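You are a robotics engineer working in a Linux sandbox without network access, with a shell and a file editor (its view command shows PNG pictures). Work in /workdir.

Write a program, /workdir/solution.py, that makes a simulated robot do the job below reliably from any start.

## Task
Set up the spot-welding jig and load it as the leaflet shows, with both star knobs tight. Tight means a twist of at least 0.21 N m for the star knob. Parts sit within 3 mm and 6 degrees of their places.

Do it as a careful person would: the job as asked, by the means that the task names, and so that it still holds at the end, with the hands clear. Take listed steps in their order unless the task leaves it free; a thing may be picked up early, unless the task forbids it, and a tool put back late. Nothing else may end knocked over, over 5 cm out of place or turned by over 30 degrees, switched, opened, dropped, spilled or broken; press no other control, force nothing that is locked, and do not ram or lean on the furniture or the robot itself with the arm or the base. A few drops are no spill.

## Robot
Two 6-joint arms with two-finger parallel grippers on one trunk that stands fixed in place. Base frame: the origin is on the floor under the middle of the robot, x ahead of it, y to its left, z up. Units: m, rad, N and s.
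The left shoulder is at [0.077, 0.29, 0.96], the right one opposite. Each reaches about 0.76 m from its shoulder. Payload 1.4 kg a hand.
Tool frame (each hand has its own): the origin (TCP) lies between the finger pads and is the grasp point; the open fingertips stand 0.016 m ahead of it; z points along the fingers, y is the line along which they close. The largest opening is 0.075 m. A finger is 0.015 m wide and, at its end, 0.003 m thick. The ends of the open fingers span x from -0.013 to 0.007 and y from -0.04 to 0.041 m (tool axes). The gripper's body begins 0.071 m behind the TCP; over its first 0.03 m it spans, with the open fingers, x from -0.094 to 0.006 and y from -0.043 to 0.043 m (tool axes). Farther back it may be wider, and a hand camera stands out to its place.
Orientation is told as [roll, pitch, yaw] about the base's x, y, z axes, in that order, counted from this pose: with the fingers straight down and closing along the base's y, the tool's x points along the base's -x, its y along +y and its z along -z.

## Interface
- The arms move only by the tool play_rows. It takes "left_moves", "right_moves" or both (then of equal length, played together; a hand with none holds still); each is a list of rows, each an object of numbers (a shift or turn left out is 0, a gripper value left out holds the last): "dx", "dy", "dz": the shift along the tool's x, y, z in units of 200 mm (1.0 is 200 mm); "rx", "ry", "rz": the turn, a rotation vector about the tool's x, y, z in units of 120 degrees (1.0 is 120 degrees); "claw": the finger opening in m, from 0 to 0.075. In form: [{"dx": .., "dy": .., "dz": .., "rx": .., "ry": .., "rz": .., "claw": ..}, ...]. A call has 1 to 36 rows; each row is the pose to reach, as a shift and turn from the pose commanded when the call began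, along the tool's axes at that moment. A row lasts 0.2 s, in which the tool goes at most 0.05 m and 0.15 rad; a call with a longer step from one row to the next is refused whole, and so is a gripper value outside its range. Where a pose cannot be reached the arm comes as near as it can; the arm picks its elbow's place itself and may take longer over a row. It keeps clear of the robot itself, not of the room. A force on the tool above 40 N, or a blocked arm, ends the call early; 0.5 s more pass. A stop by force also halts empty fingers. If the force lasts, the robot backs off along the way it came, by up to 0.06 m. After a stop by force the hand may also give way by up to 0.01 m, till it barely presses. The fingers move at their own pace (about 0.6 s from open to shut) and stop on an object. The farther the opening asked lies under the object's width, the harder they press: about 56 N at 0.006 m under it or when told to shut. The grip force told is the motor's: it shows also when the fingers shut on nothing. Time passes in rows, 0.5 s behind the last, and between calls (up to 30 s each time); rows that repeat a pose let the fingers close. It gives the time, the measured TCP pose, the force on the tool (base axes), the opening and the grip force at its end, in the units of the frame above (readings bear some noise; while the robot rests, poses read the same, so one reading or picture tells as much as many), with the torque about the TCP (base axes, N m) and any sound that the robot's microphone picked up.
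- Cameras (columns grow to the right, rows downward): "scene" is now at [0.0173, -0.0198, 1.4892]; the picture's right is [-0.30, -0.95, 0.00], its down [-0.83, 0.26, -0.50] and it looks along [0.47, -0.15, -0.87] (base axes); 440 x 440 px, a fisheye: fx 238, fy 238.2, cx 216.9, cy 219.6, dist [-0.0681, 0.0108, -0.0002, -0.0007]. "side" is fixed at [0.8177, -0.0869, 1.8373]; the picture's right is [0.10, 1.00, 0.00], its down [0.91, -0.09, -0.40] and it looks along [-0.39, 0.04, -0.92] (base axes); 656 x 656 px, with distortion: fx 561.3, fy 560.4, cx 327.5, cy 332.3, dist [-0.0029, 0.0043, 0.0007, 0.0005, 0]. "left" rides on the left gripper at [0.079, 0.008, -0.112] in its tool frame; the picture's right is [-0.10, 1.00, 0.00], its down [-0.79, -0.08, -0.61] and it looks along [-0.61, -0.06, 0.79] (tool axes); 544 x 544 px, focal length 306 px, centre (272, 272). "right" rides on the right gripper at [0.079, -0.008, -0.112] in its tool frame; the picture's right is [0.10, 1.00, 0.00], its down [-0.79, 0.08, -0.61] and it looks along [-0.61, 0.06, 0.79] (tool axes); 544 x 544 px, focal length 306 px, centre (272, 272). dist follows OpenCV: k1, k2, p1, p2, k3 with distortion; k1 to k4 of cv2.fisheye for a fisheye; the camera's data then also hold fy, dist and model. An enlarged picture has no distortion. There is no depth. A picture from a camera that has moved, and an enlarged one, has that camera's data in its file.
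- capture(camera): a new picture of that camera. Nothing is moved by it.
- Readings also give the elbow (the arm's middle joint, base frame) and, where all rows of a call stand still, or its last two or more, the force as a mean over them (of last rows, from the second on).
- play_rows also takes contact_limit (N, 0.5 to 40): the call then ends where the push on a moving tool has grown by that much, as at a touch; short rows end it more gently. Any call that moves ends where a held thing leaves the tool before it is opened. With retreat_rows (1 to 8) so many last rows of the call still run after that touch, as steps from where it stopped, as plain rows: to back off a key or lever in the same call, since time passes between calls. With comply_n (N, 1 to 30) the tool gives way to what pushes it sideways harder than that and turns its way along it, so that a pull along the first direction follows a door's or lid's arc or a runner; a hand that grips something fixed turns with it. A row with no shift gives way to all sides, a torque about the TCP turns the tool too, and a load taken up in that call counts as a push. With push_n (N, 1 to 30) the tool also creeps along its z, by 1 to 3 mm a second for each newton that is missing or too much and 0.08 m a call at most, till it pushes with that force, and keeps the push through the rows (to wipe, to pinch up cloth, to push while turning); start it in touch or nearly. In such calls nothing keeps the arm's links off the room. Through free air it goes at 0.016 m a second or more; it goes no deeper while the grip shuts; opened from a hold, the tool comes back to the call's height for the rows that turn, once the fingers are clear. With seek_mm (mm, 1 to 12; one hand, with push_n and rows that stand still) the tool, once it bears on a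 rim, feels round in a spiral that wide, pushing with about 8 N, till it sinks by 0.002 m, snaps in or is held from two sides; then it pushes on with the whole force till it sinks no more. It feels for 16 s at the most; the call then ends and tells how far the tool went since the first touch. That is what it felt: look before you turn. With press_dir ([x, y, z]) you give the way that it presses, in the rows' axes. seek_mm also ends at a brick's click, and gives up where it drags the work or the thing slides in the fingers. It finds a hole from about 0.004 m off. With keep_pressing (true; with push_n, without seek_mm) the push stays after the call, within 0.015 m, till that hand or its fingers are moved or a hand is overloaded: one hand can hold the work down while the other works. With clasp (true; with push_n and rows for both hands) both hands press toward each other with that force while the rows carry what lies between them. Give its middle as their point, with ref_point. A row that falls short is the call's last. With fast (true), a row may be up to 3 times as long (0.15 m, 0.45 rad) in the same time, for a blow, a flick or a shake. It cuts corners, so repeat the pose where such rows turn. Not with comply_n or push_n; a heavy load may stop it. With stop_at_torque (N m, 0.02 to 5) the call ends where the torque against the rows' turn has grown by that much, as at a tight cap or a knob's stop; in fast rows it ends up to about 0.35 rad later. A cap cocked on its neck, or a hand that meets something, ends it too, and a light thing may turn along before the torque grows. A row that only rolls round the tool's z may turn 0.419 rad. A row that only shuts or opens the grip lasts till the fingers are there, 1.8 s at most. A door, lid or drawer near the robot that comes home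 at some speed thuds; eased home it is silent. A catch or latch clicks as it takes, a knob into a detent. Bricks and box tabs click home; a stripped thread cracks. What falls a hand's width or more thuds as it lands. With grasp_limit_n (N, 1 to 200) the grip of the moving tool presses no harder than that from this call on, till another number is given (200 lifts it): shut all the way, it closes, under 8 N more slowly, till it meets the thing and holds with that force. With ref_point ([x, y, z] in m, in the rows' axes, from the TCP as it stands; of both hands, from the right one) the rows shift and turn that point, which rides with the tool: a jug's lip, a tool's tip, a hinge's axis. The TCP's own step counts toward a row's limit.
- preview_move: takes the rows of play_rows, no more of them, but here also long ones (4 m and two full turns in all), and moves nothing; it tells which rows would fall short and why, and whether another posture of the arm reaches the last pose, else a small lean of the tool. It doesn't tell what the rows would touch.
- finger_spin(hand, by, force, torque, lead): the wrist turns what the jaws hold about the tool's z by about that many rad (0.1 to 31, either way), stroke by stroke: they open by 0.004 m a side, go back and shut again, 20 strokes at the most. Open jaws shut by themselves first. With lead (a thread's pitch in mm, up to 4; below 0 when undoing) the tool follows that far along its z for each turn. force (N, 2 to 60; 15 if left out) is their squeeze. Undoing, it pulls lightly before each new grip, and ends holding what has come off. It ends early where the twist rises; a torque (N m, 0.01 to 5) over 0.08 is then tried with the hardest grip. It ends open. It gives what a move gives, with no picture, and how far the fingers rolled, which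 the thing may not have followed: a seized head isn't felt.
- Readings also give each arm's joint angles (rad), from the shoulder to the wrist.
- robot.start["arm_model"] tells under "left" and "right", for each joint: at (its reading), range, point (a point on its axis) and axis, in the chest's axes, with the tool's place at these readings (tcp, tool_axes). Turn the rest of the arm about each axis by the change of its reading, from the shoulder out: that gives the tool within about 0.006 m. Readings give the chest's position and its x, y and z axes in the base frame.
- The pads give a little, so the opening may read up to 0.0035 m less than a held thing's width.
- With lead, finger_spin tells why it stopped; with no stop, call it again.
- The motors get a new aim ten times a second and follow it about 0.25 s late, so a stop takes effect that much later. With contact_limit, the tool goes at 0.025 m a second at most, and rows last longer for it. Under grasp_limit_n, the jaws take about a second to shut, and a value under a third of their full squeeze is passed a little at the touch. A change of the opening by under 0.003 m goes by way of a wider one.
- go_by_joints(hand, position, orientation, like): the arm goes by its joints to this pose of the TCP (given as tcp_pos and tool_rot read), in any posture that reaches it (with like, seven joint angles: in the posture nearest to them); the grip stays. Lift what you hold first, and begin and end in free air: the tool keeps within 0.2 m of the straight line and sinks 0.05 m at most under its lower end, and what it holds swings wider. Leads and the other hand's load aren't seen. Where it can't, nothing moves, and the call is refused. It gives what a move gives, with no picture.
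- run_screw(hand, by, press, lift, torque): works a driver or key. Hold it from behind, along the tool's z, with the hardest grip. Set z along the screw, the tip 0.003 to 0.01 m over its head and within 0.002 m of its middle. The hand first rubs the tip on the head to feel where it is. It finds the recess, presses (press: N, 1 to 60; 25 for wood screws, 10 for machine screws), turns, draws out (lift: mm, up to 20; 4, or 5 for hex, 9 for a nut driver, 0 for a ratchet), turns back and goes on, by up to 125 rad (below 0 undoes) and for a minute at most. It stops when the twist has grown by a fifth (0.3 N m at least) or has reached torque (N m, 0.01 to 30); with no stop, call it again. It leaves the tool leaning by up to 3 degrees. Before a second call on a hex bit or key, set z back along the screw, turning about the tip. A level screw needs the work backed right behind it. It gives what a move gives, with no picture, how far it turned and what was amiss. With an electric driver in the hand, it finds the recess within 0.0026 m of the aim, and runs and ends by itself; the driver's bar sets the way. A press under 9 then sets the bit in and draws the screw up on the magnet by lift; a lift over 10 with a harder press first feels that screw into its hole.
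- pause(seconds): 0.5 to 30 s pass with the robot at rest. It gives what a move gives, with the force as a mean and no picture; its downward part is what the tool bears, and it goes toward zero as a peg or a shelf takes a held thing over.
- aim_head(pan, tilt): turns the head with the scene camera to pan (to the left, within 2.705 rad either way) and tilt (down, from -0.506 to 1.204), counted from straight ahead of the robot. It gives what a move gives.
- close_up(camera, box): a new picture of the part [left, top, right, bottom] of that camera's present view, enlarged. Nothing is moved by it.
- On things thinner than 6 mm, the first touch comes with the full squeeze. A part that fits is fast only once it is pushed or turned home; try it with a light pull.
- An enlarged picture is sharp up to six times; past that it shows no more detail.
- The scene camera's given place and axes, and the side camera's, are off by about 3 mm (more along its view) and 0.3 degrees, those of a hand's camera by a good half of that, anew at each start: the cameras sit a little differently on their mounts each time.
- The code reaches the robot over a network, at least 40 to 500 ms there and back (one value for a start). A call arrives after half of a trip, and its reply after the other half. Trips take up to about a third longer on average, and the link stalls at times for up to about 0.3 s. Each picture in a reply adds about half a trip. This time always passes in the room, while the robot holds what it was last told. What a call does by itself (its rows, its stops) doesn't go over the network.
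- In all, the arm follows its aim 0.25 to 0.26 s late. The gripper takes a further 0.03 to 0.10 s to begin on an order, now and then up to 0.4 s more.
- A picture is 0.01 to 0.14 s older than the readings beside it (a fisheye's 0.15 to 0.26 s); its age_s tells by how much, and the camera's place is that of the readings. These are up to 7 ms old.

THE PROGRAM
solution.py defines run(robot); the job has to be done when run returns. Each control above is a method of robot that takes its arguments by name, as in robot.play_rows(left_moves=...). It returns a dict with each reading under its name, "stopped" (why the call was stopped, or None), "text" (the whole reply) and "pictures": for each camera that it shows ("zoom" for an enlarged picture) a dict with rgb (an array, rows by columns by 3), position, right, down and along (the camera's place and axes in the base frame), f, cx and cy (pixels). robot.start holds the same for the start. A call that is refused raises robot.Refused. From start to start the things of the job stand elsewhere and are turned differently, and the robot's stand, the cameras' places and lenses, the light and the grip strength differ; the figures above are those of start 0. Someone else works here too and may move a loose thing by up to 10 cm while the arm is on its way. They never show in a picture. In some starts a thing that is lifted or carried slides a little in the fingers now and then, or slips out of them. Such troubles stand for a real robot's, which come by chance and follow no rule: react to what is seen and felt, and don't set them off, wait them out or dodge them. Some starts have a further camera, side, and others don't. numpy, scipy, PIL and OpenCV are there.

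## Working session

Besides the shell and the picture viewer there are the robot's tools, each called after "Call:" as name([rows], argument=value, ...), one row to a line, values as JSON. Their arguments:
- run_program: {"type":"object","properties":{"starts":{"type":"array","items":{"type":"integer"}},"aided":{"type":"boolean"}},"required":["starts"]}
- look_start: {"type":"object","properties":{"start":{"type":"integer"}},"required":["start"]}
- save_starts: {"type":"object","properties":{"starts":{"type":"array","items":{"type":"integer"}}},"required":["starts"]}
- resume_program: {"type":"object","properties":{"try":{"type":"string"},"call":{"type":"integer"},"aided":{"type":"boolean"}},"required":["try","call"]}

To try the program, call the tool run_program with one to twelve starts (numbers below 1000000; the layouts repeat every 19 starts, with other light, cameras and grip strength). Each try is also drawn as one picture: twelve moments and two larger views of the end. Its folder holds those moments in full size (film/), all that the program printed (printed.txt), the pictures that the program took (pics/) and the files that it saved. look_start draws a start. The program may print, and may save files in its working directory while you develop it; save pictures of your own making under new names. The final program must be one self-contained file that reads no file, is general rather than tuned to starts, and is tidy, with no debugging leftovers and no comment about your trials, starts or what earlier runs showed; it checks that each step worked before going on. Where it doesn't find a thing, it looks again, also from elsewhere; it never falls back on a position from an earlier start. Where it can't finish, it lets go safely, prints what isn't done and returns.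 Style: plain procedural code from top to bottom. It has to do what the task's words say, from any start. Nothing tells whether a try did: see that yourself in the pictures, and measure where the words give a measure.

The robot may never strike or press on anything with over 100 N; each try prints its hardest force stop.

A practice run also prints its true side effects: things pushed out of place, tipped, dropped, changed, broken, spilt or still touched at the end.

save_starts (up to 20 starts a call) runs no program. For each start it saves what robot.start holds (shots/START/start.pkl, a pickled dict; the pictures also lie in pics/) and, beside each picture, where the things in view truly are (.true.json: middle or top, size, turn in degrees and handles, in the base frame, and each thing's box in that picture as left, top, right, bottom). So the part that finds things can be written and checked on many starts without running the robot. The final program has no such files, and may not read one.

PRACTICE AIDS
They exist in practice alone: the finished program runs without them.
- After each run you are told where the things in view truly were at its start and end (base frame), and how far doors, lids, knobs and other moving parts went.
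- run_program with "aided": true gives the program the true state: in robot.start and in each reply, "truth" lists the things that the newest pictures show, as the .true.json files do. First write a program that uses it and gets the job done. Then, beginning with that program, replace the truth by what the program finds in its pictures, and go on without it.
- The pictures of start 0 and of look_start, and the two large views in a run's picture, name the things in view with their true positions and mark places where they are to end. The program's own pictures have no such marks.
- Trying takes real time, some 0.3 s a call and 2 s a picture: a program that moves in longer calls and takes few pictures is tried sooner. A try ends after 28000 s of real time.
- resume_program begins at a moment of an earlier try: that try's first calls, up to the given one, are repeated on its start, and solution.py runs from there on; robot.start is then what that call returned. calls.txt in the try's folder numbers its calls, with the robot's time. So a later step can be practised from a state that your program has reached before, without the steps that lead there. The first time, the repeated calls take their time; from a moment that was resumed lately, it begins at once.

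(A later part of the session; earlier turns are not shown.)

```bash
cd /workdir; sed -n 1,330p src/p7_act.py
```

```text
# ---------------------------------------------------------------- moving the arms over the table

def travel(arm, T, load=(), claw=None):
    """Goes to T, passing close over whatever is in the way, and round what is tall."""
    regain(arm)
    gap = max(finger_gap(arm), claw or 0)
    points = np.vstack([body_skin(arm, gap), finger_skin(gap)[::3], np.reshape(load, (-1, 3))])
    start, end = joints_now(arm), joints_for(arm, T)[0]
    straight = true_pose(arm, np.array([start] + joint_path(arm, start, end, 0.025, 0.1)), arm.errors)
    index = np.arange(len(straight))
    apart = np.maximum(np.abs(index[:, None] - index) - 1, 0)
    bulge = np.clip(np.minimum(index, index[::-1]) / 3, 0, 1)[:, None] * inward(arm, straight)
    ways = []
    for pull in (0, 0.03, 0.06, 0.1, -0.04):
        poses = frame(pull * bulge) @ straight
        need = (0.028 - clearance(poses, points, 20)).clip(0, 0.12)
        lift = (need - 0.012 * apart).max(1)
        q, slack = joints_for(arm, over(arm, poses, lift))
        q = q.clip(arm.limits[:, 0] + 0.02, arm.limits[:, 1] - 0.02)
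        tight = (0.012 - clearance(true_pose(arm, q, arm.errors), points, 10)).clip(0, 0.03)
        ways.append((lift.mean() + abs(pull) / 4 + 20 * tight.sum() + 2 * (0.03 - slack).clip(0, 0.03).sum(), q))
    q = braced(arm, min(ways, key=lambda way: way[0])[1])
    path = joint_path(arm, aimed(arm), q[0], 0.02) + eased(q) + joint_path(arm, q[-1], braced(arm, end), 0.02)
    return play(arm, path + path[-1:], claw)


def park(arm):
    """Swings the arm aside, out of the head's view and the other arm's way."""
    a = 85 * DEG * arm.side
    T = tool_pose(arm.base * (1, 1, 0) + (0.255 * np.cos(a), 0.255 * np.sin(a), 0.99), a, 0.0)
    for _ in range(3):
        if arm.parked:
            return
        arm.parked = travel(arm, T) if job.heights else play(arm, [solve(arm, T)[0]])
        if arm.sightings:
            calibrate(arm)


def viewpoints(arm, points, lowest):
    """Poses in free air from which the hand's camera looks down on these points, and the share that each shows."""
    spread = RANDOM.uniform((-0.3, -0.4, lowest, -2.3, -0.5), (0.15, 0.4, 0.2, 2.3, 0.8), (8000, 5))
    poses = tool_pose(np.r_[points[:, :2].mean(0), job.plate[2, 3]] + spread[:, :3], spread[:, 3], spread[:, 4])
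    seen = apply(inv(poses @ arm.mount), points)
    u, v = seen[..., 0] / np.abs(seen[..., 2]), seen[..., 1] / np.abs(seen[..., 2])
    shown = ((np.abs(u) < 0.8) & (v > -0.8) & (v < -0.1) & (seen[..., 2] > 0) & (seen[..., 2] < 0.36)).mean(1)
    good = (solve(arm, poses)[1] > 0.17) & (shown > 0.4) & (poses[:, 0, 3] > 0.25)
    good[good] = clearance(poses[good], np.vstack([body_skin(arm, 0.075), finger_skin(0.075)]) * 1.25, 20) > 0.035
    return poses[good], shown[good]


def sight_jig(arm, view, load=()):
    """The jig's pose as the hand's camera sees it, or None. The panel hides the posts even if they seem higher."""
    posts = [part for part in job.parts if part.seated and part.kind in POSTS]
    others = [part for part in job.parts if part not in posts and part is not job.held]
    covers = [(part.shape, lifted(part.T, 3 * MM)) for part in others if part.seated and part.kind == "panel"]
    hidden = solids_of(things(others)[1:] + covers + list(load))
    items = [(sh, inv(job.plate) @ T) for sh, T in things(posts)]
    wrist, rough = frame(apply(view.tool, -arm.tcp)), len(arm.sightings) < 2
    for wide in (1, 1, 1.5) if rough else (0.15, 0.4):
        sigma, shrinks = doubt(12, 10, 2.5, 2.5) * wide, (10, 7, 5, 3, 2) if wide > 0.3 else (3, 2)
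        start = search(PLATE, job.plate, [view], wrist, sigma, shrinks, hidden + solids_of(things(posts)[1:]),
                       4000 if rough else 600)[0]
        fit = refine(items, job.plate, [view], frame(view.tool[:3, 3]), sigma, start, hidden)
        if fit.share > 0.7 and fit.count > 60:
            note_sighting(arm, view, fit)
            return fit.T
    return None


def learn_arm(arm):
    """Calibrates an arm by looking at the plate from several postures."""
    poses, novelty = viewpoints(arm, apply(job.plate, PLATE.edges[::20, :3]), 0.13)
    q = solve(arm, poses)[0] * (2, 2, 1, 1, 1.5, 0.7)
    for _ in range(min(9, len(poses))):
        if len(arm.sightings) >= 5:
            break
        i = novelty.argmax()
        novelty = np.minimum(norm(q - q[i]), novelty if arm.sightings else np.inf)
        if travel(arm, poses[i], claw=0.075) and sight_jig(arm, hand_view(arm)) is not None:
            calibrate(arm)
    park(arm)


# ---------------------------------------------------------------- taking and setting down a part

def best_fit(part, view, pivot, guesses, hidden=()):
    """Fits the part near each of the guesses (a pose and its doubt); a later one has to explain clearly more."""
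    best, most = None, 0
    for T, sigma in guesses:
        shrinks = (5, 3, 2) if sigma[:3].max() < 5 * MM else (8, 5, 3, 2)
        found = search(part.shape, T, [view], pivot, sigma, shrinks, hidden, 800)[0]
        for start in (T, found):
            fit = refine([(part.shape, np.eye(4))], T, [view], pivot, sigma, start, hidden)
            merit = fit.share ** 1.5 * fit.extent ** 0.6
            if fit.share > 0.62 and fit.extent > 20 and merit > 1.08 * most:
                best, most = fit.T, merit
    return best


def look_at(arm, part, T):
    """The pose of a resting part, fitted near T in a new picture of the hand's camera; None if it isn't there."""
    tilt, yaw = 0.4 if np.abs(T[2, :3]).max() > 0.999 else 3, 2.5 * turnable(part)
    guesses = [(T, doubt(3, 1.5, tilt, yaw)), (T, doubt(9, 4.5, tilt, yaw))]
    if part.kind == "knob":
        guesses.append((T, doubt(2, 3, tilt, 15)))
    hidden = solids_of(things(others_than(part)))
    return best_fit(part, hand_view(arm), frame(centre_of(part.shape, T)), guesses, hidden)


def in_hand(part, view, *helds):
    """The part's pose in the tool's frame, fitted near the poses held, allowing for a slide; None if it is gone."""
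    firm, slid, swung = np.repeat((MM, DEG), 3) * [(1.5, 1, 1.2, 0.8, 1, 0.8), (5, 1.5, 6, 2, 7, 2),
                                                   (6, 2, 8, 4, 20, 4)]
    for sigmas in ((firm, slid), (swung, swung)):
        T = best_fit(part, view, view.tool, [(view.tool @ held, sigma) for sigma in sigmas for held in helds])
        if T is not None:
            return inv(view.tool) @ T
    return None


def holding(pick):
    return job.held is not None and abs(finger_gap(pick.arm) - pick.grasp.width) < 6 * MM


def let_go(arm, gap):
    """Stops pressing, opens the fingers and rises clear of the part."""
    job.held = None
    play(arm, joint_path(arm, aimed(arm), joints_now(arm), 0.01))
    set_fingers(arm, gap)
    rise(arm, HOVER)


def approach(pick, part):
    """Brings the open hand over the part, guided by its camera; gives the part's pose, or None."""
    arm, T = pick.arm, pick.T
    if not travel(arm, over(arm, T @ pick.G, HOVER), claw=pick.gap):
        return None
    for _ in range(4):
        seen = look_at(arm, part, T)
        if seen is not None:
            shift, T = norm(offset(seen @ pick.G, T @ pick.G)[:3]), seen
            if norm(offset(T, pick.T)[:3]) > 25 * MM or joints_for(arm, T @ pick.G)[1] < 0:
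                break
            if shift < 4 * MM:
                return T
        if not settle(arm, over(arm, T @ pick.G, HOVER - 8 * MM), 0.01):
            break
    return None


def grip(pick, part):
    """Closes the fingers on the part, and notes the pose in which it was seen; False if they don't hold it."""
    arm, T = pick.arm, approach(pick, part)
    if T is None:
        return False
    pick.T, tool = T, T @ pick.G
    path = run_in(arm, over(arm, tool, 30 * MM), aimed(arm)) + upright_path(arm, tool, 30 * MM, 1 * MM, 4 * MM)
    if not play(arm, path + path[-1:]) or offset(where(arm), tool)[2] > 6 * MM:
        return False
    if norm(offset(where(arm), tool)[:3]) > 2.5 * MM:
        settle(arm, tool, 2 * MM, 2)
    set_fingers(arm, 0, 5)
    job.held = part
    return holding(pick)


def put_back(pick):
    """Lowers the hand, which hovers where it gripped, with what it holds."""
    path = upright_path(pick.arm, pick.T @ pick.G, HOVER, 0, 4 * MM)
    play(pick.arm, path + path[-1:])


def take(pick, part):
    """Grips the part and lifts it; gives its pose in the tool's frame, or None."""
    if not grip(pick, part):
        return None
    arm, seen = pick.arm, inv(where(pick.arm)) @ pick.T
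    helds = [frame(offset(seen, inv(pick.G))[:3] * (1, 0, 1)) @ inv(pick.grasp.G)]
    if pick.G is not pick.grasp.G:
        helds.append(seen)
    held = in_hand(part, hand_view(arm), *helds) if rise(arm, HOVER) and holding(pick) else None
    if held is None and holding(pick):
        put_back(pick)
    return held


def best_put(hop, held, places, purpose):
    """Of these places and their likenesses, the one that the part as it is held can best be put to.

    Failing that, a part that has swung in the fingers is set on the table as it hangs.
    """
    poses = (places[:, None] @ likenesses(hop.part, purpose)).reshape(-1, 4, 4)
    swung = poses @ hop.pick.grasp.G @ held
    sunk = job.table - apply(swung, hop.part.shape.corners)[..., 2].min(-1)
    for options in [poses] + [frame(np.outer(sunk.clip(0), Z)) @ swung] * (purpose != "seat"):
        cost = holding_costs(hop.pick.arm, hop.part.kind, lifted(options, 2 * MM), inv(held), hop.put.gap,
                             purpose, -0.015)
        if np.isfinite(cost).any():
            return options[cost.argmin()]
    return None


def press_home(arm, tool, depth, feel=False):
    """Lowers the part over its pins or into its hole, and may feel around for them; gives the height that is left."""
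    if not settle(arm, lifted(tool, depth + 4 * MM), 0.7 * MM if depth else 3 * MM, 4):
        return np.inf
    path = upright_path(arm, tool, depth + 4 * MM, max(depth - 5 * MM, 0), 1.5 * MM)
    path += upright_path(arm, tool, max(depth - 5 * MM, 0), -3 * MM, 3 * MM)
    play(arm, path + path[-1:])
    if feel and job.held and offset(where(arm), tool)[2] > 2.5 * MM:
        play(arm, [aimed(arm)] * 2, push_n=8, seek_mm=6, press_dir=(-arm.aim[2, :3]).tolist())
    return offset(where(arm), tool)[2]


# The camera judges distance worst, so each press is shifted along its line of sight; in mm.
PRESSES = {"knob": (-0.7, -2, 0.6, -0.7, -3, 1.8), **{kind: (0.5, 1.7, -0.7, 0.5) for kind in POSTS},
           **{kind: (0, 0, 0) for kind in ("panel", "channel", "strap")}}


def set_down(arm, kind, target, held, depth, press):
    """Lowers the part onto the target; False if it doesn't get there. A post that has entered its hole drops home."""
    if not depth:
        return press_home(arm, target @ inv(held), 0) < 6 * MM
    sight = (target @ inv(held) @ arm.mount)[:3, 2]
    target = frame(sight * (1, 1, 0) * PRESSES[kind][press] * MM) @ target
    if kind == "knob":
        return press_home(arm, target @ inv(held), depth) < 6 * MM and start_thread(arm, target, inv(held))
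    if kind in POSTS:
        return press_home(arm, target @ inv(held), depth, press == 3) < depth - 3 * MM
    return press_home(arm, target @ inv(held), depth, True) < 3 * MM


def put(hop, held, places, purpose, depth=0.0):
    """Carries the part to one of the places and sets it there, still in the grip.

    On the jig it sinks by depth over its guide. Gives the pose held, and the place, or None if it was missed.
    """
    arm, part, shift, press = hop.pick.arm, hop.part, np.eye(4), 0
    for _ in range(len(PRESSES[part.kind]) + 4):
        goal = best_put(hop, held, places, purpose)
        if goal is None or not holding(hop.pick) or press == len(PRESSES[part.kind]):
            break
        tool = shift @ goal @ inv(held)
        if (travel(arm, over(arm, tool, depth + 22 * MM), apply(held, part.shape.edges[::3, :3])) and holding(hop.pick)
                and settle(arm, over(arm, tool, depth + 14 * MM), 2.5 * MM, 2)):
            view = hand_view(arm)
            seen = in_hand(part, view, held)
            held = held if seen is None else seen
            jig = sight_jig(arm, view, [(part.shape, view.tool @ held)]) if depth else None
            shift = shift if jig is None else jig @ inv(job.plate)
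            change = offset(shift @ goal @ inv(held), tool)
            if (depth and seen is None) or norm(change[:3]) > 4 * MM or norm(change[3:]) > 2.5 * DEG:
                continue
            if set_down(arm, part.kind, shift @ goal, held, depth, press) and holding(hop.pick):
                return held, goal
            press += 1
        if holding(hop.pick):
            rise(arm, 30 * MM)
    return held, None


# ---------------------------------------------------------------- the knobs

THREAD = 1.25 * MM / (2 * np.pi)
TWIST = 0.45
KNOB_GAP = 48 * MM


def arc(arm, axis, G, start, end, sink=0.0):
    """Joint angles that turn the tool about the upright axis, and lower it by sink on the way."""
    share = np.linspace(0, 1, int(abs(end - start) / 0.12) + 2)[1:]
    poses = frame(-sink * share[:, None] * Z) @ axis @ turn(Z, start + (end - start) * share) @ G
    return list(braced(arm, joints_for(arm, poses)[0]))


def start_thread(arm, axis, G):
    """Turns the knob that is pressed on its stud, and tells by a light pull whether the thread has taken it."""
    path = arc(arm, lifted(axis, -5 * MM), G, 0, -LOBE)
    play(arm, path + path[-1:], stop_at_torque=TWIST)
    regain(arm)
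    rise(arm, 16 * MM)
    return offset(where(arm), axis @ G)[2] < 6 * MM


def regrip(arm, axis, G, start, end):
    """Opens the fingers, turns them about the knob and closes them again."""
    set_fingers(arm, KNOB_GAP, 3)
    regain(arm)
    tool = axis @ turn(Z, end) @ G
    for angle in (start, end, end):
        path = arc(arm, axis, G, angle, end)
        play(arm, path + path[-1:])
        learn_sag(arm, tool)
        if norm(offset(where(arm), tool)[:3]) < 2.5 * MM:
            break
    set_fingers(arm, 0, 1)


def screw_down(arm, seat, height, G):
    """Turns the gripped knob, this high over its seat, stroke by stroke till the twist stops a fresh grip at once.

    Gives its turn and its height as they were felt, and whether that stop came.
    """
    angles = np.arange(-180, 181, 5) * DEG
    free = np.isfinite(sum(pose_costs(arm, lifted(seat, h) @ turn(Z, angles) @ G, KNOB_GAP, 0.01) for h in (0, height)))
    high = max(angles[36 + np.r_[free[36:], False].argmin() - 1], 0)
    low = min(angles[36 - np.r_[free[36::-1], False].argmin() + 1], -LOBE)
    stroke = np.clip((high - low + 0.01) // LOBE, 1, 3) * LOBE
    end, at, stops = (high + low - stroke) / 2, 0, 0
    while height > -3.5 * MM and stops < 5 and abs(finger_gap(arm) - SHAPES["knob"].width) < 5 * MM:
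        regain(arm)
        path = arc(arm, lifted(seat, max(height, 0)), G, at, end, THREAD * (at - end))
        stopped = not play(arm, path, stop_at_torque=TWIST)
        turned = np.pi / 2 + wrapped(at - heading(inv(seat) @ where(arm) @ inv(G)) - np.pi / 2) if stopped else at - end
        height, at = height - THREAD * turned, at - turned
        if stops and turned < 25 * DEG and "torque" in str(job.reply["stopped"]):
            return at, height, True
        start = at + max((end + stroke + 0.01 - at) // LOBE, 0) * LOBE
        regrip(arm, lifted(seat, max(height, 0) + MM), G, at, start)
        at, stops = start, stops + stopped
    return at, height, False


# ---------------------------------------------------------------- finding a part that fell or was moved

def lying(rolls, leans=(0,)):
    """Attitudes of a thing that is rolled about its length and may lean on something, at all headings."""
    return [turn(Z, yaw * DEG) @ turn(Y, lean * DEG) @ turn(X, roll * DEG)
```

```bash
cd /workdir; sed -n 330,623p src/p7_act.py
```

```text
    return [turn(Z, yaw * DEG) @ turn(Y, lean * DEG) @ turn(X, roll * DEG)
            for roll in rolls for lean in leans for yaw in range(0, 360, 20)]


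FALLEN = {"panel": lying([0], (0, 12)), "channel": lying((0, 90, 180), (0, 28)) + lying([90], [-28]),
          "strap": lying((0, 90), (0, 25, -25)), "knob": lying((0, 180))[::7] + lying((44, 90, 125)),
          **{kind: lying((0, 180))[::9] + lying((70, 90, 110)) for kind in POSTS}}


def suspects(kind):
    """Pixels of the overview at which a lost part of this kind may lie, the likeliest first."""
    view, odd = job.view, ~job.colours["wood"]
    if kind in job.whole:
        moved = [part for part in job.parts
                 if not part.seated and norm(job.whole[kind].spots - part.T[:3, 3]).min() > 5 * MM]
        odd &= changes(view, job.whole[kind]) & (silhouettes(view, things(moved)[1:], 2) == 0)
    else:
        odd &= silhouettes(view, things(job.parts), 4) == 0
    odd = cv2.morphologyEx(cv2.morphologyEx(odd.astype(np.uint8), cv2.MORPH_OPEN, disc(1)), cv2.MORPH_CLOSE, disc(5))
    count, labels = cv2.connectedComponents(odd)
    weights, table, found = job.colours[kind] + 0.1, cv2.dilate(job.top, disc(8)), []
    area = np.prod(np.ptp(SHAPES[kind].corners[:, :2], axis=0)) * (view.f / norm(view.T[:3, 3] - job.plate[:3, 3])) ** 2
    for blob in (labels == label for label in range(1, count)):
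        pixel = np.average(np.argwhere(blob)[:, ::-1], 0, weights[blob])
        if 25 < blob.sum() < 8 * area and table[cell(on_level(view, pixel[None], job.table + 0.02)[0])]:
            found.append((min(weights[blob].sum(), area) * min(2 * area / blob.sum(), 1), pixel))
    return [pixel for _, pixel in sorted(found, key=lambda pair: -pair[0])]


def dropped(sh, attitude, pixel):
    """Poses in which a thing of this attitude shows at the overview's pixel, on the table or on what lies there."""
    levels = job.table + np.arange(0.002, 0.11, 0.003)
    poses = frame(np.vstack([on_level(job.view, pixel[None], z) for z in levels])) @ attitude @ frame(-Z * sh.middle)
    lowest = (apply(poses, sh.corners)[..., 2].min(1) > job.table - 3 * MM).argmax()
    highest = (clearance(poses, np.vstack([sh.skin, sh.edges[:, :3]]), 2) > -2 * MM).argmax()
    return poses[lowest:max(lowest, highest) + 1][::-1]


def view_from_above(spot, size):
    """A picture of this spot from the hand that sees it best, or None."""
    points, options = spot + patch((-0.5, 0, 0.5), (-0.5, 0, 0.5), 0) * size, []
    for arm in calibrated():
        poses, shown = viewpoints(arm, points, 0.05)
        away = spot - (poses @ arm.mount)[:, :3, 3]
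        merits = shown - 2 * norm(away) - 3 * norm(away[:, :2]) + RANDOM.normal(0, 0.03, len(poses))
        options += zip(merits, [arm] * len(poses), poses)
    if not options:
        return None
    _, arm, T = max(options, key=lambda option: option[0])
    travel(arm, T, claw=0.075)
    view = hand_view(arm)
    view.zoom = 2
    park(arm)
    return view


def identify(kind, pixel, guesses):
    """Fits a part, any way up, near a pixel of the overview and in a picture from the hand; None if none is there."""
    sh, size = SHAPES[kind], np.ptp(SHAPES[kind].corners, axis=0).max()
    map_heights(job.parts, strange=False)
    spot = centre_of(sh, dropped(sh, np.eye(4), pixel)[0])
    rays = [dropped(sh, attitude, pixel) for attitude in FALLEN[kind]]
    cv2.circle(job.strange, [int(i) for i in cell(spot)[::-1]], int(size / 2 / CELL), spot[2] - job.table + 0.03, -1)
    map_heights(job.parts)
    close = view_from_above(spot, size + 0.04)
    if close is None:
        return None
    views, hidden = [job.view, close], solids_of(things(job.parts))
    colours = [job.colours[kind], colour_maps(close)[kind]]
    if kind in job.whole:
        colours[0] = colours[0] * (1 + changes(job.view, job.whole[kind])) / 2
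    starts = [poses[agreement(sh, poses, views, 3, hidden, colours).argmax()] for poses in rays]
    sigma = doubt(size / MM / 12 + 2, 5, 9, 9)
    for shrinks, kept in (((4, 3, 2) if size > 0.07 else (2, 2, 1), 12), ((2, 1, 1), 5)):
        found = [search(sh, T, views, frame(centre_of(sh, T)), sigma, shrinks, hidden, 400, colours) for T in starts]
        starts, sigma = [T for T, _ in sorted(found, key=lambda pair: -pair[1])[:kept]], sigma / 2
    best, most = None, 0.2
    for T in starts + [T for T in guesses if norm(centre_of(sh, T) - spot) < size / 2 + 0.025]:
        fit = refine([(sh, np.eye(4))], T, views, frame(centre_of(sh, T)), doubt(2, 2, 3, 3), hidden=hidden)
        merit = fit.share ** 2 * agreement(sh, fit.T[None], views, 1, hidden, colours)[0] * min(fit.count / 150, 1)
        known = any(norm(centre_of(part.shape, part.T) - centre_of(sh, fit.T)) < 8 * MM for part in job.parts)
        if fit.share > 0.6 and fit.count > 60 and merit > most and not known:
            best, most = fit.T, merit
    return best if best is None else lifted(best, max(job.table - apply(best, sh.corners)[:, 2].min(), 0))


def look_for(step):
    """Takes a close look at a part that is in doubt, or at the likeliest place of one that is lost."""
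    part = next((part for part in job.parts if part.kind == step.kind and not part.sure), None)
    job.parts = others_than(part)
    pixels, guesses = suspects(step.kind), list(open_slots(step))
    if part:
        outer = project(job.view, apply(part.T, part.shape.corners))
        pixels = [pixel for pixel in pixels if (pixel > outer.min(0) - 8).all() and (pixel < outer.max(0) + 8).all()]
        pixels, guesses = [*pixels[:1], project(job.view, centre_of(part.shape, part.T)[None])[0]], [part.T] + guesses
    T = identify(step.kind, pixels[step.searches % len(pixels)], guesses) if pixels else None
    step.searches += T is None
    if T is not None:
        part = part or new_part(step.kind, T, 0)
        part.T = T
    fit = part and reexamine(part, doubt(0.5, 0, 0, 0))
    if T is not None or (part and fit.share > 0.7):
        check_seat(part, part.T, open_slots(step))
        part.sure, part.rating = True, fit.rating
        job.parts.append(part)


# ---------------------------------------------------------------- the job

def slot(x, y, z, yaw=0):
    return frame(np.array((x, y, z)) * MM) @ turn(Z, yaw * DEG)


# The leaflet's steps: kind of part, its places on the plate, and how deep it goes over its guide.
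STEPS = [("gold", [slot(x, y, -14) for x in (-50, 50) for y in (-50, 50)], 14 * MM),
         ("copper", [slot(0, y, -14) for y in (-50, 50)], 14 * MM),
         ("black", [slot(0, y, -14) for y in (-100, 100)], 14 * MM),
         ("panel", [slot(0, 0, 28)], 14 * MM),
         ("channel", [slot(0, y, 29.2) for y in (-50, 50)], 13 * MM),
         ("strap", [slot(0, 133 * s, 29.2, 90 * s) for s in (-1, 1)], 22.5 * MM),
         ("knob", [slot(0, 136 * s, (KNOB_SEAT + KNOB_TRAVEL) / MM) for s in (-1, 1)], 2.6 * MM)]


def open_slots(step):
    seated = [part.T for part in job.parts if part.kind == step.kind and part.seated]
    return np.array([T for T in step.slots if all(norm(offset(T, other)[:2]) > 0.01 for other in seated)])


def slack_knobs():
    return [part for part in job.parts if part.kind == "knob" and part.seated and not part.tight]


def finished(step):
    return len(open_slots(step)) == 0 and not (step.kind == "knob" and slack_knobs())


def check_seat(part, seen, slots):
    """Notes whether the part, as it was seen, sits at one of these places. A knob may be anywhere on its stud."""
    part.seated, room = False, KNOB_TRAVEL * (part.kind == "knob")
    for place in slots if seen is not None else ():
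        poses = place @ likenesses(part, "seat")
        misses = offset(seen, poses)
        i = norm(misses[:, 3:]).argmin()
        sunk = np.clip(-misses[i, 2], 0, room)
        if norm(misses[i, :2]) < 4 * MM and abs(misses[i, 2] + sunk) < 4 * MM and norm(misses[i, 3:]) < 9 * DEG:
            part.seated, part.T = True, lifted(poses[i], -sunk)
    part.sure, part.tight = part.seated, part.tight and part.seated


def tighten(knob, slots):
    """Grips a knob that sits on its stud and screws it down.

    It is tight if the twist rose, and it was felt or is seen to be down.
    """
    map_heights(others_than(knob), knob)
    table = holds(knob, knob.T[None], ways_to_hold(USUAL_GRASPS["knob"]), "screw")
    if np.isinf(table.costs).all():
        knob.sure = False
        return
    pick, place = chosen(table, 0, table.costs[0].argmin()), slots[norm(offset(slots, knob.T)[:, :2]).argmin()]
    arm, job.handled = pick.arm, knob
    job.failures.append((arm.name, pick.T @ pick.G))
    if not grip(pick, knob):
        knob.sure = False
        let_go(arm, pick.gap)
        return
    seat = lifted(place, -KNOB_TRAVEL) @ turn(Z, heading(inv(place) @ where(arm) @ inv(pick.G)))
    jig = sight_jig(arm, hand_view(arm), [(knob.shape, pick.T)])
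    shift = np.eye(4) if jig is None else jig @ inv(job.plate)
    turned, height, stopped = screw_down(arm, shift @ seat, offset(knob.T, seat)[2], pick.G)
    let_go(arm, KNOB_GAP)
    knob.T = lifted(seat, max(height, 0)) @ turn(Z, turned)
    seen = look_at(arm, knob, knob.T)
    knob.tight = stopped and min(offset(T, seat)[2] for T in (knob.T, seen) if T is not None) < 2.5 * MM
    check_seat(knob, knob.T if knob.tight else seen, [place])


def set_aside(hop, held):
    """Sets a part that won't go to its place down on the table, or else back where it was taken."""
    arm, part = hop.pick.arm, hop.part
    held, goal = put(hop, held, free_places(part, RESTS[part.kind], 24), "stage")
    if goal is None and holding(hop.pick):
        travel(arm, over(arm, hop.pick.T @ hop.pick.G, HOVER), apply(held, part.shape.edges[::3, :3]))
        put_back(hop.pick)
    part.T, part.sure = hop.pick.T if goal is None else goal, False


def carry_out(hop, depth):
    """Makes one hop, and looks whether a part that was to be seated is so."""
    arm, part, purpose = hop.pick.arm, hop.part, hop.put.purpose
    job.handled, part.T = part, hop.pick.T
    map_heights(job.parts)
    held = take(hop.pick, part)
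    if held is None:
        job.failures.append((arm.name, part.T @ hop.pick.G))
        part.sure = False
        let_go(arm, hop.pick.gap)
        return
    map_heights(others_than(part))
    held, goal = put(hop, held, hop.put.T[None], purpose, depth * (purpose == "seat"))
    if goal is None and holding(hop.pick):
        job.failures.append((arm.name, hop.put.T @ hop.put.G))
        set_aside(hop, held)
    let_go(arm, hop.put.gap)
    if goal is not None:
        part.T, part.sure = goal, purpose != "tip" and abs(goal[2, 2] - hop.put.T[2, 2]) < 1e-3
        if purpose == "seat":
            check_seat(part, look_at(arm, part, goal), [goal])


def best_hop(parts, goals):
    for effort, enough in ((0, 6), (1, np.inf), (2, np.inf)):
        hops = [hop for hop in (plan_hop(part, goals, effort) for part in parts) if hop and hop.cost < enough]
        if hops:
            return min(hops, key=lambda hop: hop.cost)
    return None


def advance(step):
    """Does the next thing that this step needs; False if there is nothing that can be done."""
    parts = [part for part in job.parts if part.kind == step.kind]
    if (len(parts) < len(step.slots) and step.searches < 4) or not all(part.sure for part in parts):
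        look_for(step)
    elif step.kind == "knob" and slack_knobs():
        tighten(slack_knobs()[0], step.slots)
    else:
        loose, goals = [part for part in parts if not part.seated], open_slots(step)
        hop = best_hop([part for part in loose if askew(part)], goals) or best_hop(loose, goals)
        if hop is None:
            return False
        carry_out(hop, step.depth)
    map_heights(job.parts)
    return True


def work(steps):
    """Goes on with the first step that is unfinished, till none is left or it has had its share of tries."""
    while not all(finished(step) for step in steps):
        step = next(step for step in steps if not finished(step))
        if step.tries > 6 * len(step.slots) + 12:
            return
        step.tries += 1
        if not advance(step):
            step.tries, step.searches = step.tries + 3, 0
            for part in job.parts:
                part.sure = part.sure and (part.seated or part.kind != step.kind)
            map_heights(job.parts)
            for arm in job.arms:
                learn_arm(arm)
        survey()


def give_up():
    """Sets down whatever a hand holds, and lets go."""
    for arm in [arm for arm in job.arms if not arm.parked]:
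        regain(arm)
        if job.held:
            T = where(arm)
            play(arm, upright_path(arm, T, 0, job.table + 0.02 - T[2, 3], 5 * MM), contact_limit=12)
        let_go(arm, min(finger_gap(arm) + 2 * FINGER_ROOM, 0.075))


def begin():
    """Finds the jig and the parts and calibrates the arms; False if the jig isn't found."""
    for tilt in (1.035, 0.9, 1.17):
        call("aim_head", pan=0.0, tilt=tilt)
        job.view = overview()
        if find_plate(job.view):
            job.audited = snapshot()
            survey()
            for arm in job.arms:
                learn_arm(arm)
            survey()
            return True
    return False


def run(robot):
    job.robot, job.reply, job.levelling = robot, robot.start, np.eye(4)
    job.lens = {key: robot.start["pictures"]["scene"][key] for key in ("f", "cx", "cy", "dist")}
    job.parts, job.failures, job.heights, job.whole, job.held, job.handled = [], [], {}, {}, None, None
    job.arms = [make_arm(name, robot.start) for name in ("left", "right")]
    if not begin():
        print("Nothing is done: the jig's plate was not found.")
        return
    steps = [Record(kind=kind, slots=job.plate @ np.array(slots), depth=depth, tries=0, searches=0)
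             for kind, slots, depth in STEPS]
    try:
        work(steps)
    except robot.Refused as refusal:
        print("The robot refused a move:", refusal)
        give_up()
    left = [step.kind for step in steps if not finished(step)]
    print("Not done: " + ", ".join(left) if left else "The jig is set up and loaded, and both knobs are tight.")
```

```bash
cd /workdir; cat dev/t12.py; echo ------; cat dev/t36.py; echo ------; cat dev/replay.py; echo ------; cat dev/debug.py; echo -----; cat dev/inject.py; ls shots | tr '\n' ' '
```

```text
from tt import *
def world(s,dx=0):
    st=pickle.load(open(f'/workdir/shots/{s}/start.pkl','rb')); job.reply=st
    job.arms=[make_arm(n,st) for n in('left','right')]
    for a in job.arms: a.errors[10]=dx; a.sightings=[0]*5
    tr=json.load(open(glob.glob(f'/workdir/shots/{s}/pics/*scene*.true.json')[0])); tr=tr['things'] if isinstance(tr,dict) else tr
    h=[t for t in tr if t['name'].startswith('blue')][0]['centre']
    job.table=.74; job.plate=frame(({6:.507,14:.507,17:.557}.get(s,.457),{11:0,18:.2}.get(s,round((h[1]-.275)*20)/20),.758)); job.parts=[]; job.failures=[]
    for t in tr:
        if t['name'] in KIND:
            k,T,ly=truth_pose(t,.74)
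            if ly: T=resting(SHAPES[k],ON_SIDE,*T[:2,3],{4:85,5:89,7:88,10:-13,11:-92,18:-8}[s]*DEG,.74)
            job.parts.append(Record(kind=k,shape=SHAPES[k],T=T,seated=False,sure=True,tight=False))
    g=np.stack(np.meshgrid(np.arange(500)*CELL,np.arange(1000)*CELL-1-job.plate[1,3],indexing='ij'))
    leaf=(g[0]>job.plate[0,3]+.25)&(abs(g[1]-.05)<.23)
    job.top=((g[0]>.233)&(abs(g[1])<.64)&~leaf).astype(np.uint8); job.strange=((leaf|((abs(g[1])>.73)&(g[0]>.22)))*TALL).astype(np.float32)
import json
def desc(c):
    T=c.T@c.G; return '%s p%d s%d'%(c.arm.name[0],round(np.arctan2(-T[2,0],-T[2,2])/DEG),round(np.arcsin(T[2,1])/DEG))
if __name__=='__main__':
  for s in [int(a) for a in sys.argv[2:]] or range(19):
    world(s,float(sys.argv[1])); t=time.time(); out=[]; n=0
    if lacking(): print('lack',lacking())
    for kind,slots,_ in STEPS:
        slots=[job.plate@x for x in slots]; k=0
        while slots and k<12:
            k+=1; P=[p for p in job.parts if p.kind==kind and not p.seated]
            h=best_hop(P,np.array(slots))
            if not h:
                out.append('FAIL:%s%s'%(kind,[p.T[:2,3].round(3).tolist() for p in P]))
                for p,x in zip(P,slots): p.T=x; p.seated=True
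                break
            h.final=h.put.purpose=='seat'; h.part.T=h.put.T; n+=1
            h.goal=int(np.argmin([norm(x[:3,3]-h.put.T[:3,3]) for x in slots])) if h.final else None
            if h.goal is not None: slots.pop(h.goal); h.part.seated=True
            if h.goal is None or h.cost>7: out.append('%s(%s>%s%s %.1f)'%(kind[:3],desc(h.pick),desc(h.put)[2:-3],'' if h.goal is not None else '*'+'O'*h.pick.grasp.odd+'T'*(h.put.purpose=='tip'),h.cost))
    print(s,n,'hops',round(time.time()-t),'s',' '.join(out),flush=True)
------
from rr import *
import sol
def go(run,s,n,kind,img=False):
    R=Run(run,s); R.state(n); job.failures=[]
    st=[Record(kind=k,slots=job.plate@np.array(sl),depth=d,tries=0,searches=0) for k,sl,d in STEPS if k==kind][0]
    for p in job.parts:
        if p.kind==kind and not p.seated:
            map_heights(others_than(p),p); t=time.time()
            ways=ways_to_hold(USUAL_GRASPS[kind]+ODD_GRASPS[kind]); c=holds(p,p.T[None],ways,'pick').costs[0]
            print(s,n,kind,centre_of(p.shape,p.T).round(3),'axis',p.T[:3,2].round(2),'picks',np.isfinite(c).sum(),'min %.1f'%c.min(),'%.0fs'%(time.time()-t))
            h=best_hop([p],open_slots(st)); print('   ',h and (desc(h.pick),desc(h.put),h.put.purpose,h.pick.grasp.width,round(h.cost,1)),'%.0fs'%(time.time()-t),flush=True)
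if __name__=='__main__':
    a=sys.argv[1:]
    for i in range(0,len(a),4): go(int(a[i]),int(a[i+1]),int(a[i+2]),a[i+3])
------
# replays a recorded debug run through dev/sol.py; tells memory, cpu and whether the calls agree
import sys,resource,time,pickle,glob,os
sys.path.insert(0,'/workdir/dev')
from rr import *
R=Run(int(sys.argv[1]),int(sys.argv[2])); last=int(sys.argv[3]) if len(sys.argv)>3 else 10**9
st=pickle.load(open(f'/workdir/shots/{sys.argv[2]}/start.pkl','rb'))
class Done(Exception): pass
class Robot:
    start=st
    class Refused(Exception): pass
    n=0; t=time.process_time(); peak=0
    def __getattr__(s,name):
        def f(**k):
            s.n+=1
            if s.n>last or s.n not in R.by: raise Done()
            _,nm,kk,r,p=R.by[s.n]
            if nm!=name: print('diverged',s.n,name,nm); raise Done()
            dt=time.process_time()-s.t; pk=resource.getrusage(0).ru_maxrss//1024
            if dt>6 or pk>s.peak+15: print(s.n,name,'cpu %.1f'%dt,'rss',rss(),'peak',pk,flush=True); s.peak=pk
            r=dict(r); r['pictures']={c:R.pic(s.n) for c in p} if s.n in R.file else {}
            s.t=time.process_time()
            return r
        return f
print('rss at import',rss())
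try: sol.run(Robot())
except Done: pass
print('end',rss(),resource.getrusage(0).ru_maxrss//1024,'cpu',time.process_time())
------


import os as _os, time as _tm, pickle as _pk, traceback as _tb
np.set_printoptions(precision=2,suppress=True,linewidth=200)
_D=Record(n=0,pics=0,t0=_tm.time(),depth=0,k=0,fit=None,fits=[],calls=[])
_os.makedirs('dbg',exist_ok=True)
def _log(*a):
    with open('log.txt','a') as f: f.write('%4d %5.0f '%(_D.n,job.reply.get('time',0))+' '*_D.depth+' '.join(str(x) for x in a)+'\n')
def _mm(d): return (d*np.r_[[1000]*3,[57.3]*3][:len(d)]).round(1)
def _draw(view,items,tag,hidden=()):
    img=view.rgb[:,:,::-1].astype(np.uint8).copy(); sc=2 if view.size[0]<600 else 1
    img=cv2.resize(img,None,fx=sc,fy=sc,interpolation=cv2.INTER_CUBIC)
    for sh,T in items:
        e=outline(sh,T,view,hidden)
        for p in ((project(view,apply(T,e[:,:3]))+.5)*sc-.5 if len(e) else ()): cv2.circle(img,(int(p[0]*16),int(p[1]*16)),10,(0,255,0),-1,cv2.LINE_AA,4)
    _D.k+=1; cv2.imwrite('dbg/%04d_%03d_%s.jpg'%(_D.n,_D.k,tag),img,[cv2.IMWRITE_JPEG_QUALITY,80])
def _wrap(name,after=None,before=None,nest=True):
    if name not in globals(): return
    f=globals()[name]
    def g(*a,**k):
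        if before: before(*a,**k)
        _D.depth+=nest
        try: r=f(*a,**k)
        finally: _D.depth-=nest
        if after: after(r,*a,**k)
        return r
    globals()[name]=g
def _call(r,name,**k):
    _D.n+=1
    if name in('go_by_joints',) or 'push_n' in k: _log('NOTE',name,[l for l in r['text'].split('\n') if not l.startswith(('left_','right_','chest','head','time','left joints','right joints'))])
    if r.get('stopped'): _log('STOP',name,r['stopped'])
    tx=r.get('text',''); extra=[l for l in tx.split('\n') if any(w in l.lower() for w in('sound','heard','thud','click','crack','short','slip'))]
    if extra: _log('TEXT',' | '.join(extra)[:300])
    _D.calls.append((_D.n,name,k,{a:b for a,b in r.items() if a!='pictures'},{c:{a:b for a,b in p.items() if a!='rgb'} for c,p in r.get('pictures',{}).items()}))
_wrap('call',_call,nest=False)
def _pl(r,arm,j,claw=None,**k):
    if 'stop_at_torque' in k: _log('stroke',r,_mm(offset(reading(arm),forward(arm,j[-1]))),'z %.1f'%((where(arm)[2,3]-job.plate[2,3])*1000),[(t['centre'],t['yaw']) for t in job.reply.get('truth',[]) if 'knob' in t['name'] and norm(t['centre']-where(arm)[:3,3])<.04],'F',job.reply[arm.name+'_force'],'M',job.reply[arm.name+'_wrist_torque'],'gap %.1f'%(finger_gap(arm)*1000))
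_wrap('play',_pl,nest=False)
def _ref(r,items,T,views,pivot,sigma,start=None,hidden=(),**k): _D.fit=r; _D.fits=_D.fits[-20:]+[r]; _D.items=items; _D.hidden=hidden
_wrap('refine',_ref,nest=False)
def _fs(): return 'share %.2f n %d'%(_D.fit.share,_D.fit.count)
def _sj(r,arm,view,load=()):
    P=frame(view.tool[:3,3]); _log('jig',arm.name,None if r is None else _mm(offset(r@inv(job.plate)@P,P)),_fs())
    _draw(view,[(sh,_D.fit.T@p) for sh,p in _D.items],'jig',_D.hidden)
_wrap('sight_jig',_sj)
def _hv(r,arm):
    _D.hv=r
    if _D.n-_D.h0>2: _log('sway',_D.n-_D.h0-1)
_wrap('hand_view',_hv,lambda arm:setattr(_D,'h0',_D.n),nest=False)
def _sh(T): return 'share %.2f n %d'%next(((f.share,f.count) for f in _D.fits[::-1] if f.T is T),(_D.fit.share,_D.fit.count))
def _bf(r,*a): _D.best=r
_wrap('best_fit',_bf,nest=False)
def _la(r,arm,part,T):
    _log('look',part.kind,None if r is None else _mm(offset(r,T)),_sh(r),'slack %.2f'%joints_for(arm,where(arm))[1]); _draw(_D.hv,[(part.shape,_D.fit.T if r is None else r)],'look',_D.hidden)
_wrap('look_at',_la)
def _ih(r,part,view,held,*a):
    _log('inhand',None if r is None else _mm(offset(r,held)),_sh(_D.best)); _draw(view,[(part.shape,_D.fit.T if r is None else _D.best)],'hand')
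_wrap('in_hand',_ih)
_wrap('settle',lambda r,arm,T,*a:_log('settle',_mm(offset(where(arm),T)),'sag',(arm.sag*1000).round()))
_wrap('start_thread',lambda r,arm,T,G:_log('NOTE thread',r,_mm(offset(where(arm),T@turn(Z,-LOBE)@G)),'F',job.reply[arm.name+'_force']))
_wrap('set_down',lambda r,arm,k,T,h,d,press:r or _log('NOTE missed',k,press))
_wrap('regrip',lambda r,arm,axis,G,a,b:_log('regrip',_mm(offset(where(arm),axis@turn(Z,b)@G)),'sag',(arm.sag*1000).round()))
_wrap('press_home',lambda r,arm,T,*a:_log('home',_mm(offset(where(arm),T)),'F',job.reply[arm.name+'_force']))
_wrap('set_fingers',lambda r,arm,g,*a:_log('fingers',round(g*1000),'->',round(finger_gap(arm)*1000,1),job.reply[arm.name+'_finger_force']))
def _desc(c):
    T=c.T@c.G; return '%s %s yaw%d p%d s%d'%(c.arm.name,T[:3,3].round(3),round(np.arctan2(-T[0,1],T[1,1])/DEG),round(np.arctan2(-T[2,0],-T[2,2])/DEG),round(np.arcsin(T[2,1])/DEG))
def _co(hop,*a):
    _log('HOP',hop.part.kind,_desc(hop.pick),'->',_desc(hop.put),hop.put.purpose,'odd'*hop.pick.grasp.odd,'cost %.1f'%hop.cost,'w %.0f'%(hop.pick.grasp.width*1000),'real %.0f'%(_tm.time()-_D.t0))
_wrap('carry_out',lambda r,hop,*a:_log('RESULT',hop.part.seated or hop.put.purpose!='seat' and 'staged','tight'*int(hop.part.tight)),_co)
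def _ov(r): _D.view=r; r.n=_D.n
_wrap('overview',_ov)
_wrap('snapshot',lambda r:setattr(r,'n',job.view.n))
def _sv(r):
    _log('survey lack',lacking(),' '.join('%s%s%.2f'%(q.kind[:3],'?' if not q.sure else '_' if q.T[2,2]<.5 else ':',q.rating) for q in job.parts if not q.seated and (q.rating<.75 or not q.sure)))
    _draw(_D.view,things(job.parts),'survey')
    st={k:v for k,v in vars(job).items() if k not in('robot','reply','heights','top','strange','parts','arms','view','colours','whole','audited','held','handled')}
    st['whole_n']={k:v.n for k,v in job.whole.items()}; st['view_n']=job.view.n
    st['parts']=[{k:v for k,v in vars(q).items() if k!='shape'} for q in job.parts]; st['arms']=[dict(vars(a)) for a in job.arms]
    st['top']=np.packbits(job.top); st['strange']=cv2.imencode('.png',(job.strange*500).astype(np.uint8))[1]
    _pk.dump(st,open('dbg/state_%04d.pkl'%_D.n,'wb'))
_wrap('survey',_sv)
_wrap('rise',lambda r,arm,h:job.held and _log('rise',r,'sag',(arm.sag*1000).round()))
_wrap('screw_down',lambda r,*a:_log('NOTE screwed',r[2],'z %.1f'%(r[1]*1000)))
_wrap('tighten',None,lambda *a:_log('HOP tighten'))
_wrap('set_aside',None,lambda *a:_log('NOTE set aside'))
def _vfa(r,*a): _D.close=r
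_wrap('view_from_above',_vfa)
def _id(r,kind,pixel,g):
    best=next((f for f in _D.fits[::-1] if r is not None and norm(f.T[:2,3]-r[:2,3])<1e-9),_D.fit)
    _log('NOTE identify',kind,pixel.round(),None if r is None else (centre_of(SHAPES[kind],r).round(3),'up',r[2,:3].round(2)),'share %.2f n %d'%(best.share,best.count))
    if _D.close: _draw(_D.close,[(SHAPES[kind],best.T)],'ident')
_wrap('identify',_id)
_wrap('audit',lambda r,p:not p.seated and _log('NOTE','audit',p.kind,_fs(),_mm(offset(_D.fit.T,p.T))[:3]))
_wrap('advance',lambda r,st:r or _log('NOTE idle',st.kind))
_run=run
def run(robot):
    try: _run(robot)
    except Exception: _log(_tb.format_exc()); raise
    finally: _log('END real %.0f'%(_tm.time()-_D.t0)); _pk.dump(_D.calls,open('calls.pkl','wb'))
-----

# dev only: drops parts on the way, and goes on with later steps when one is given up
_R=np.random.default_rng(int(_tm.time()*1000)%2**32); _dropped=set(); _play=play; _travel=travel
DROP={'gold':.3,'copper':.5,'black':.5,'panel':.7,'channel':.7,'strap':.6,'knob':.8}
def travel(arm,T,load=(),claw=None):
    global play
    part=job.held
    if part is None or id(part) in _dropped or getattr(part,'fresh',None) is False or not len(load): return _travel(arm,T,load,claw)
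    _dropped.add(id(part)); _keep.append(part)
    if _R.random()>DROP[part.kind] or _count.get(part.kind,0)>=2: return _travel(arm,T,load,claw)
    _count[part.kind]=_count.get(part.kind,0)+1
    def cut(arm,joints,claw=None,**k):
        n=int(_R.integers(1,max(len(joints)-3,2))); _play(arm,joints[:n]); _log('NOTE DROP',part.kind,where(arm)[:3,3].round(3))
        _play(arm,joints[n:n+4],min(finger_gap(arm)+.02,.075)); job.held=None; return False
    play=cut
    try: return _travel(arm,T,load,claw)
    finally: play=_play
_keep=[]; _count={}
_work=work
def work(steps):
    for st in steps:
        _work([st]); _log('NOTE STEP',st.kind,finished(st))
        if not finished(st):
            if st.kind in('panel','strap'): return
            for q in job.parts:
                if q.kind==st.kind: q.sure=True
0 1 10 11 12 13 14 15 16 17 18 2 3 4 5 59 6 60 68 69 7 70 71 72 73 74 75 76 77 8 9 
```

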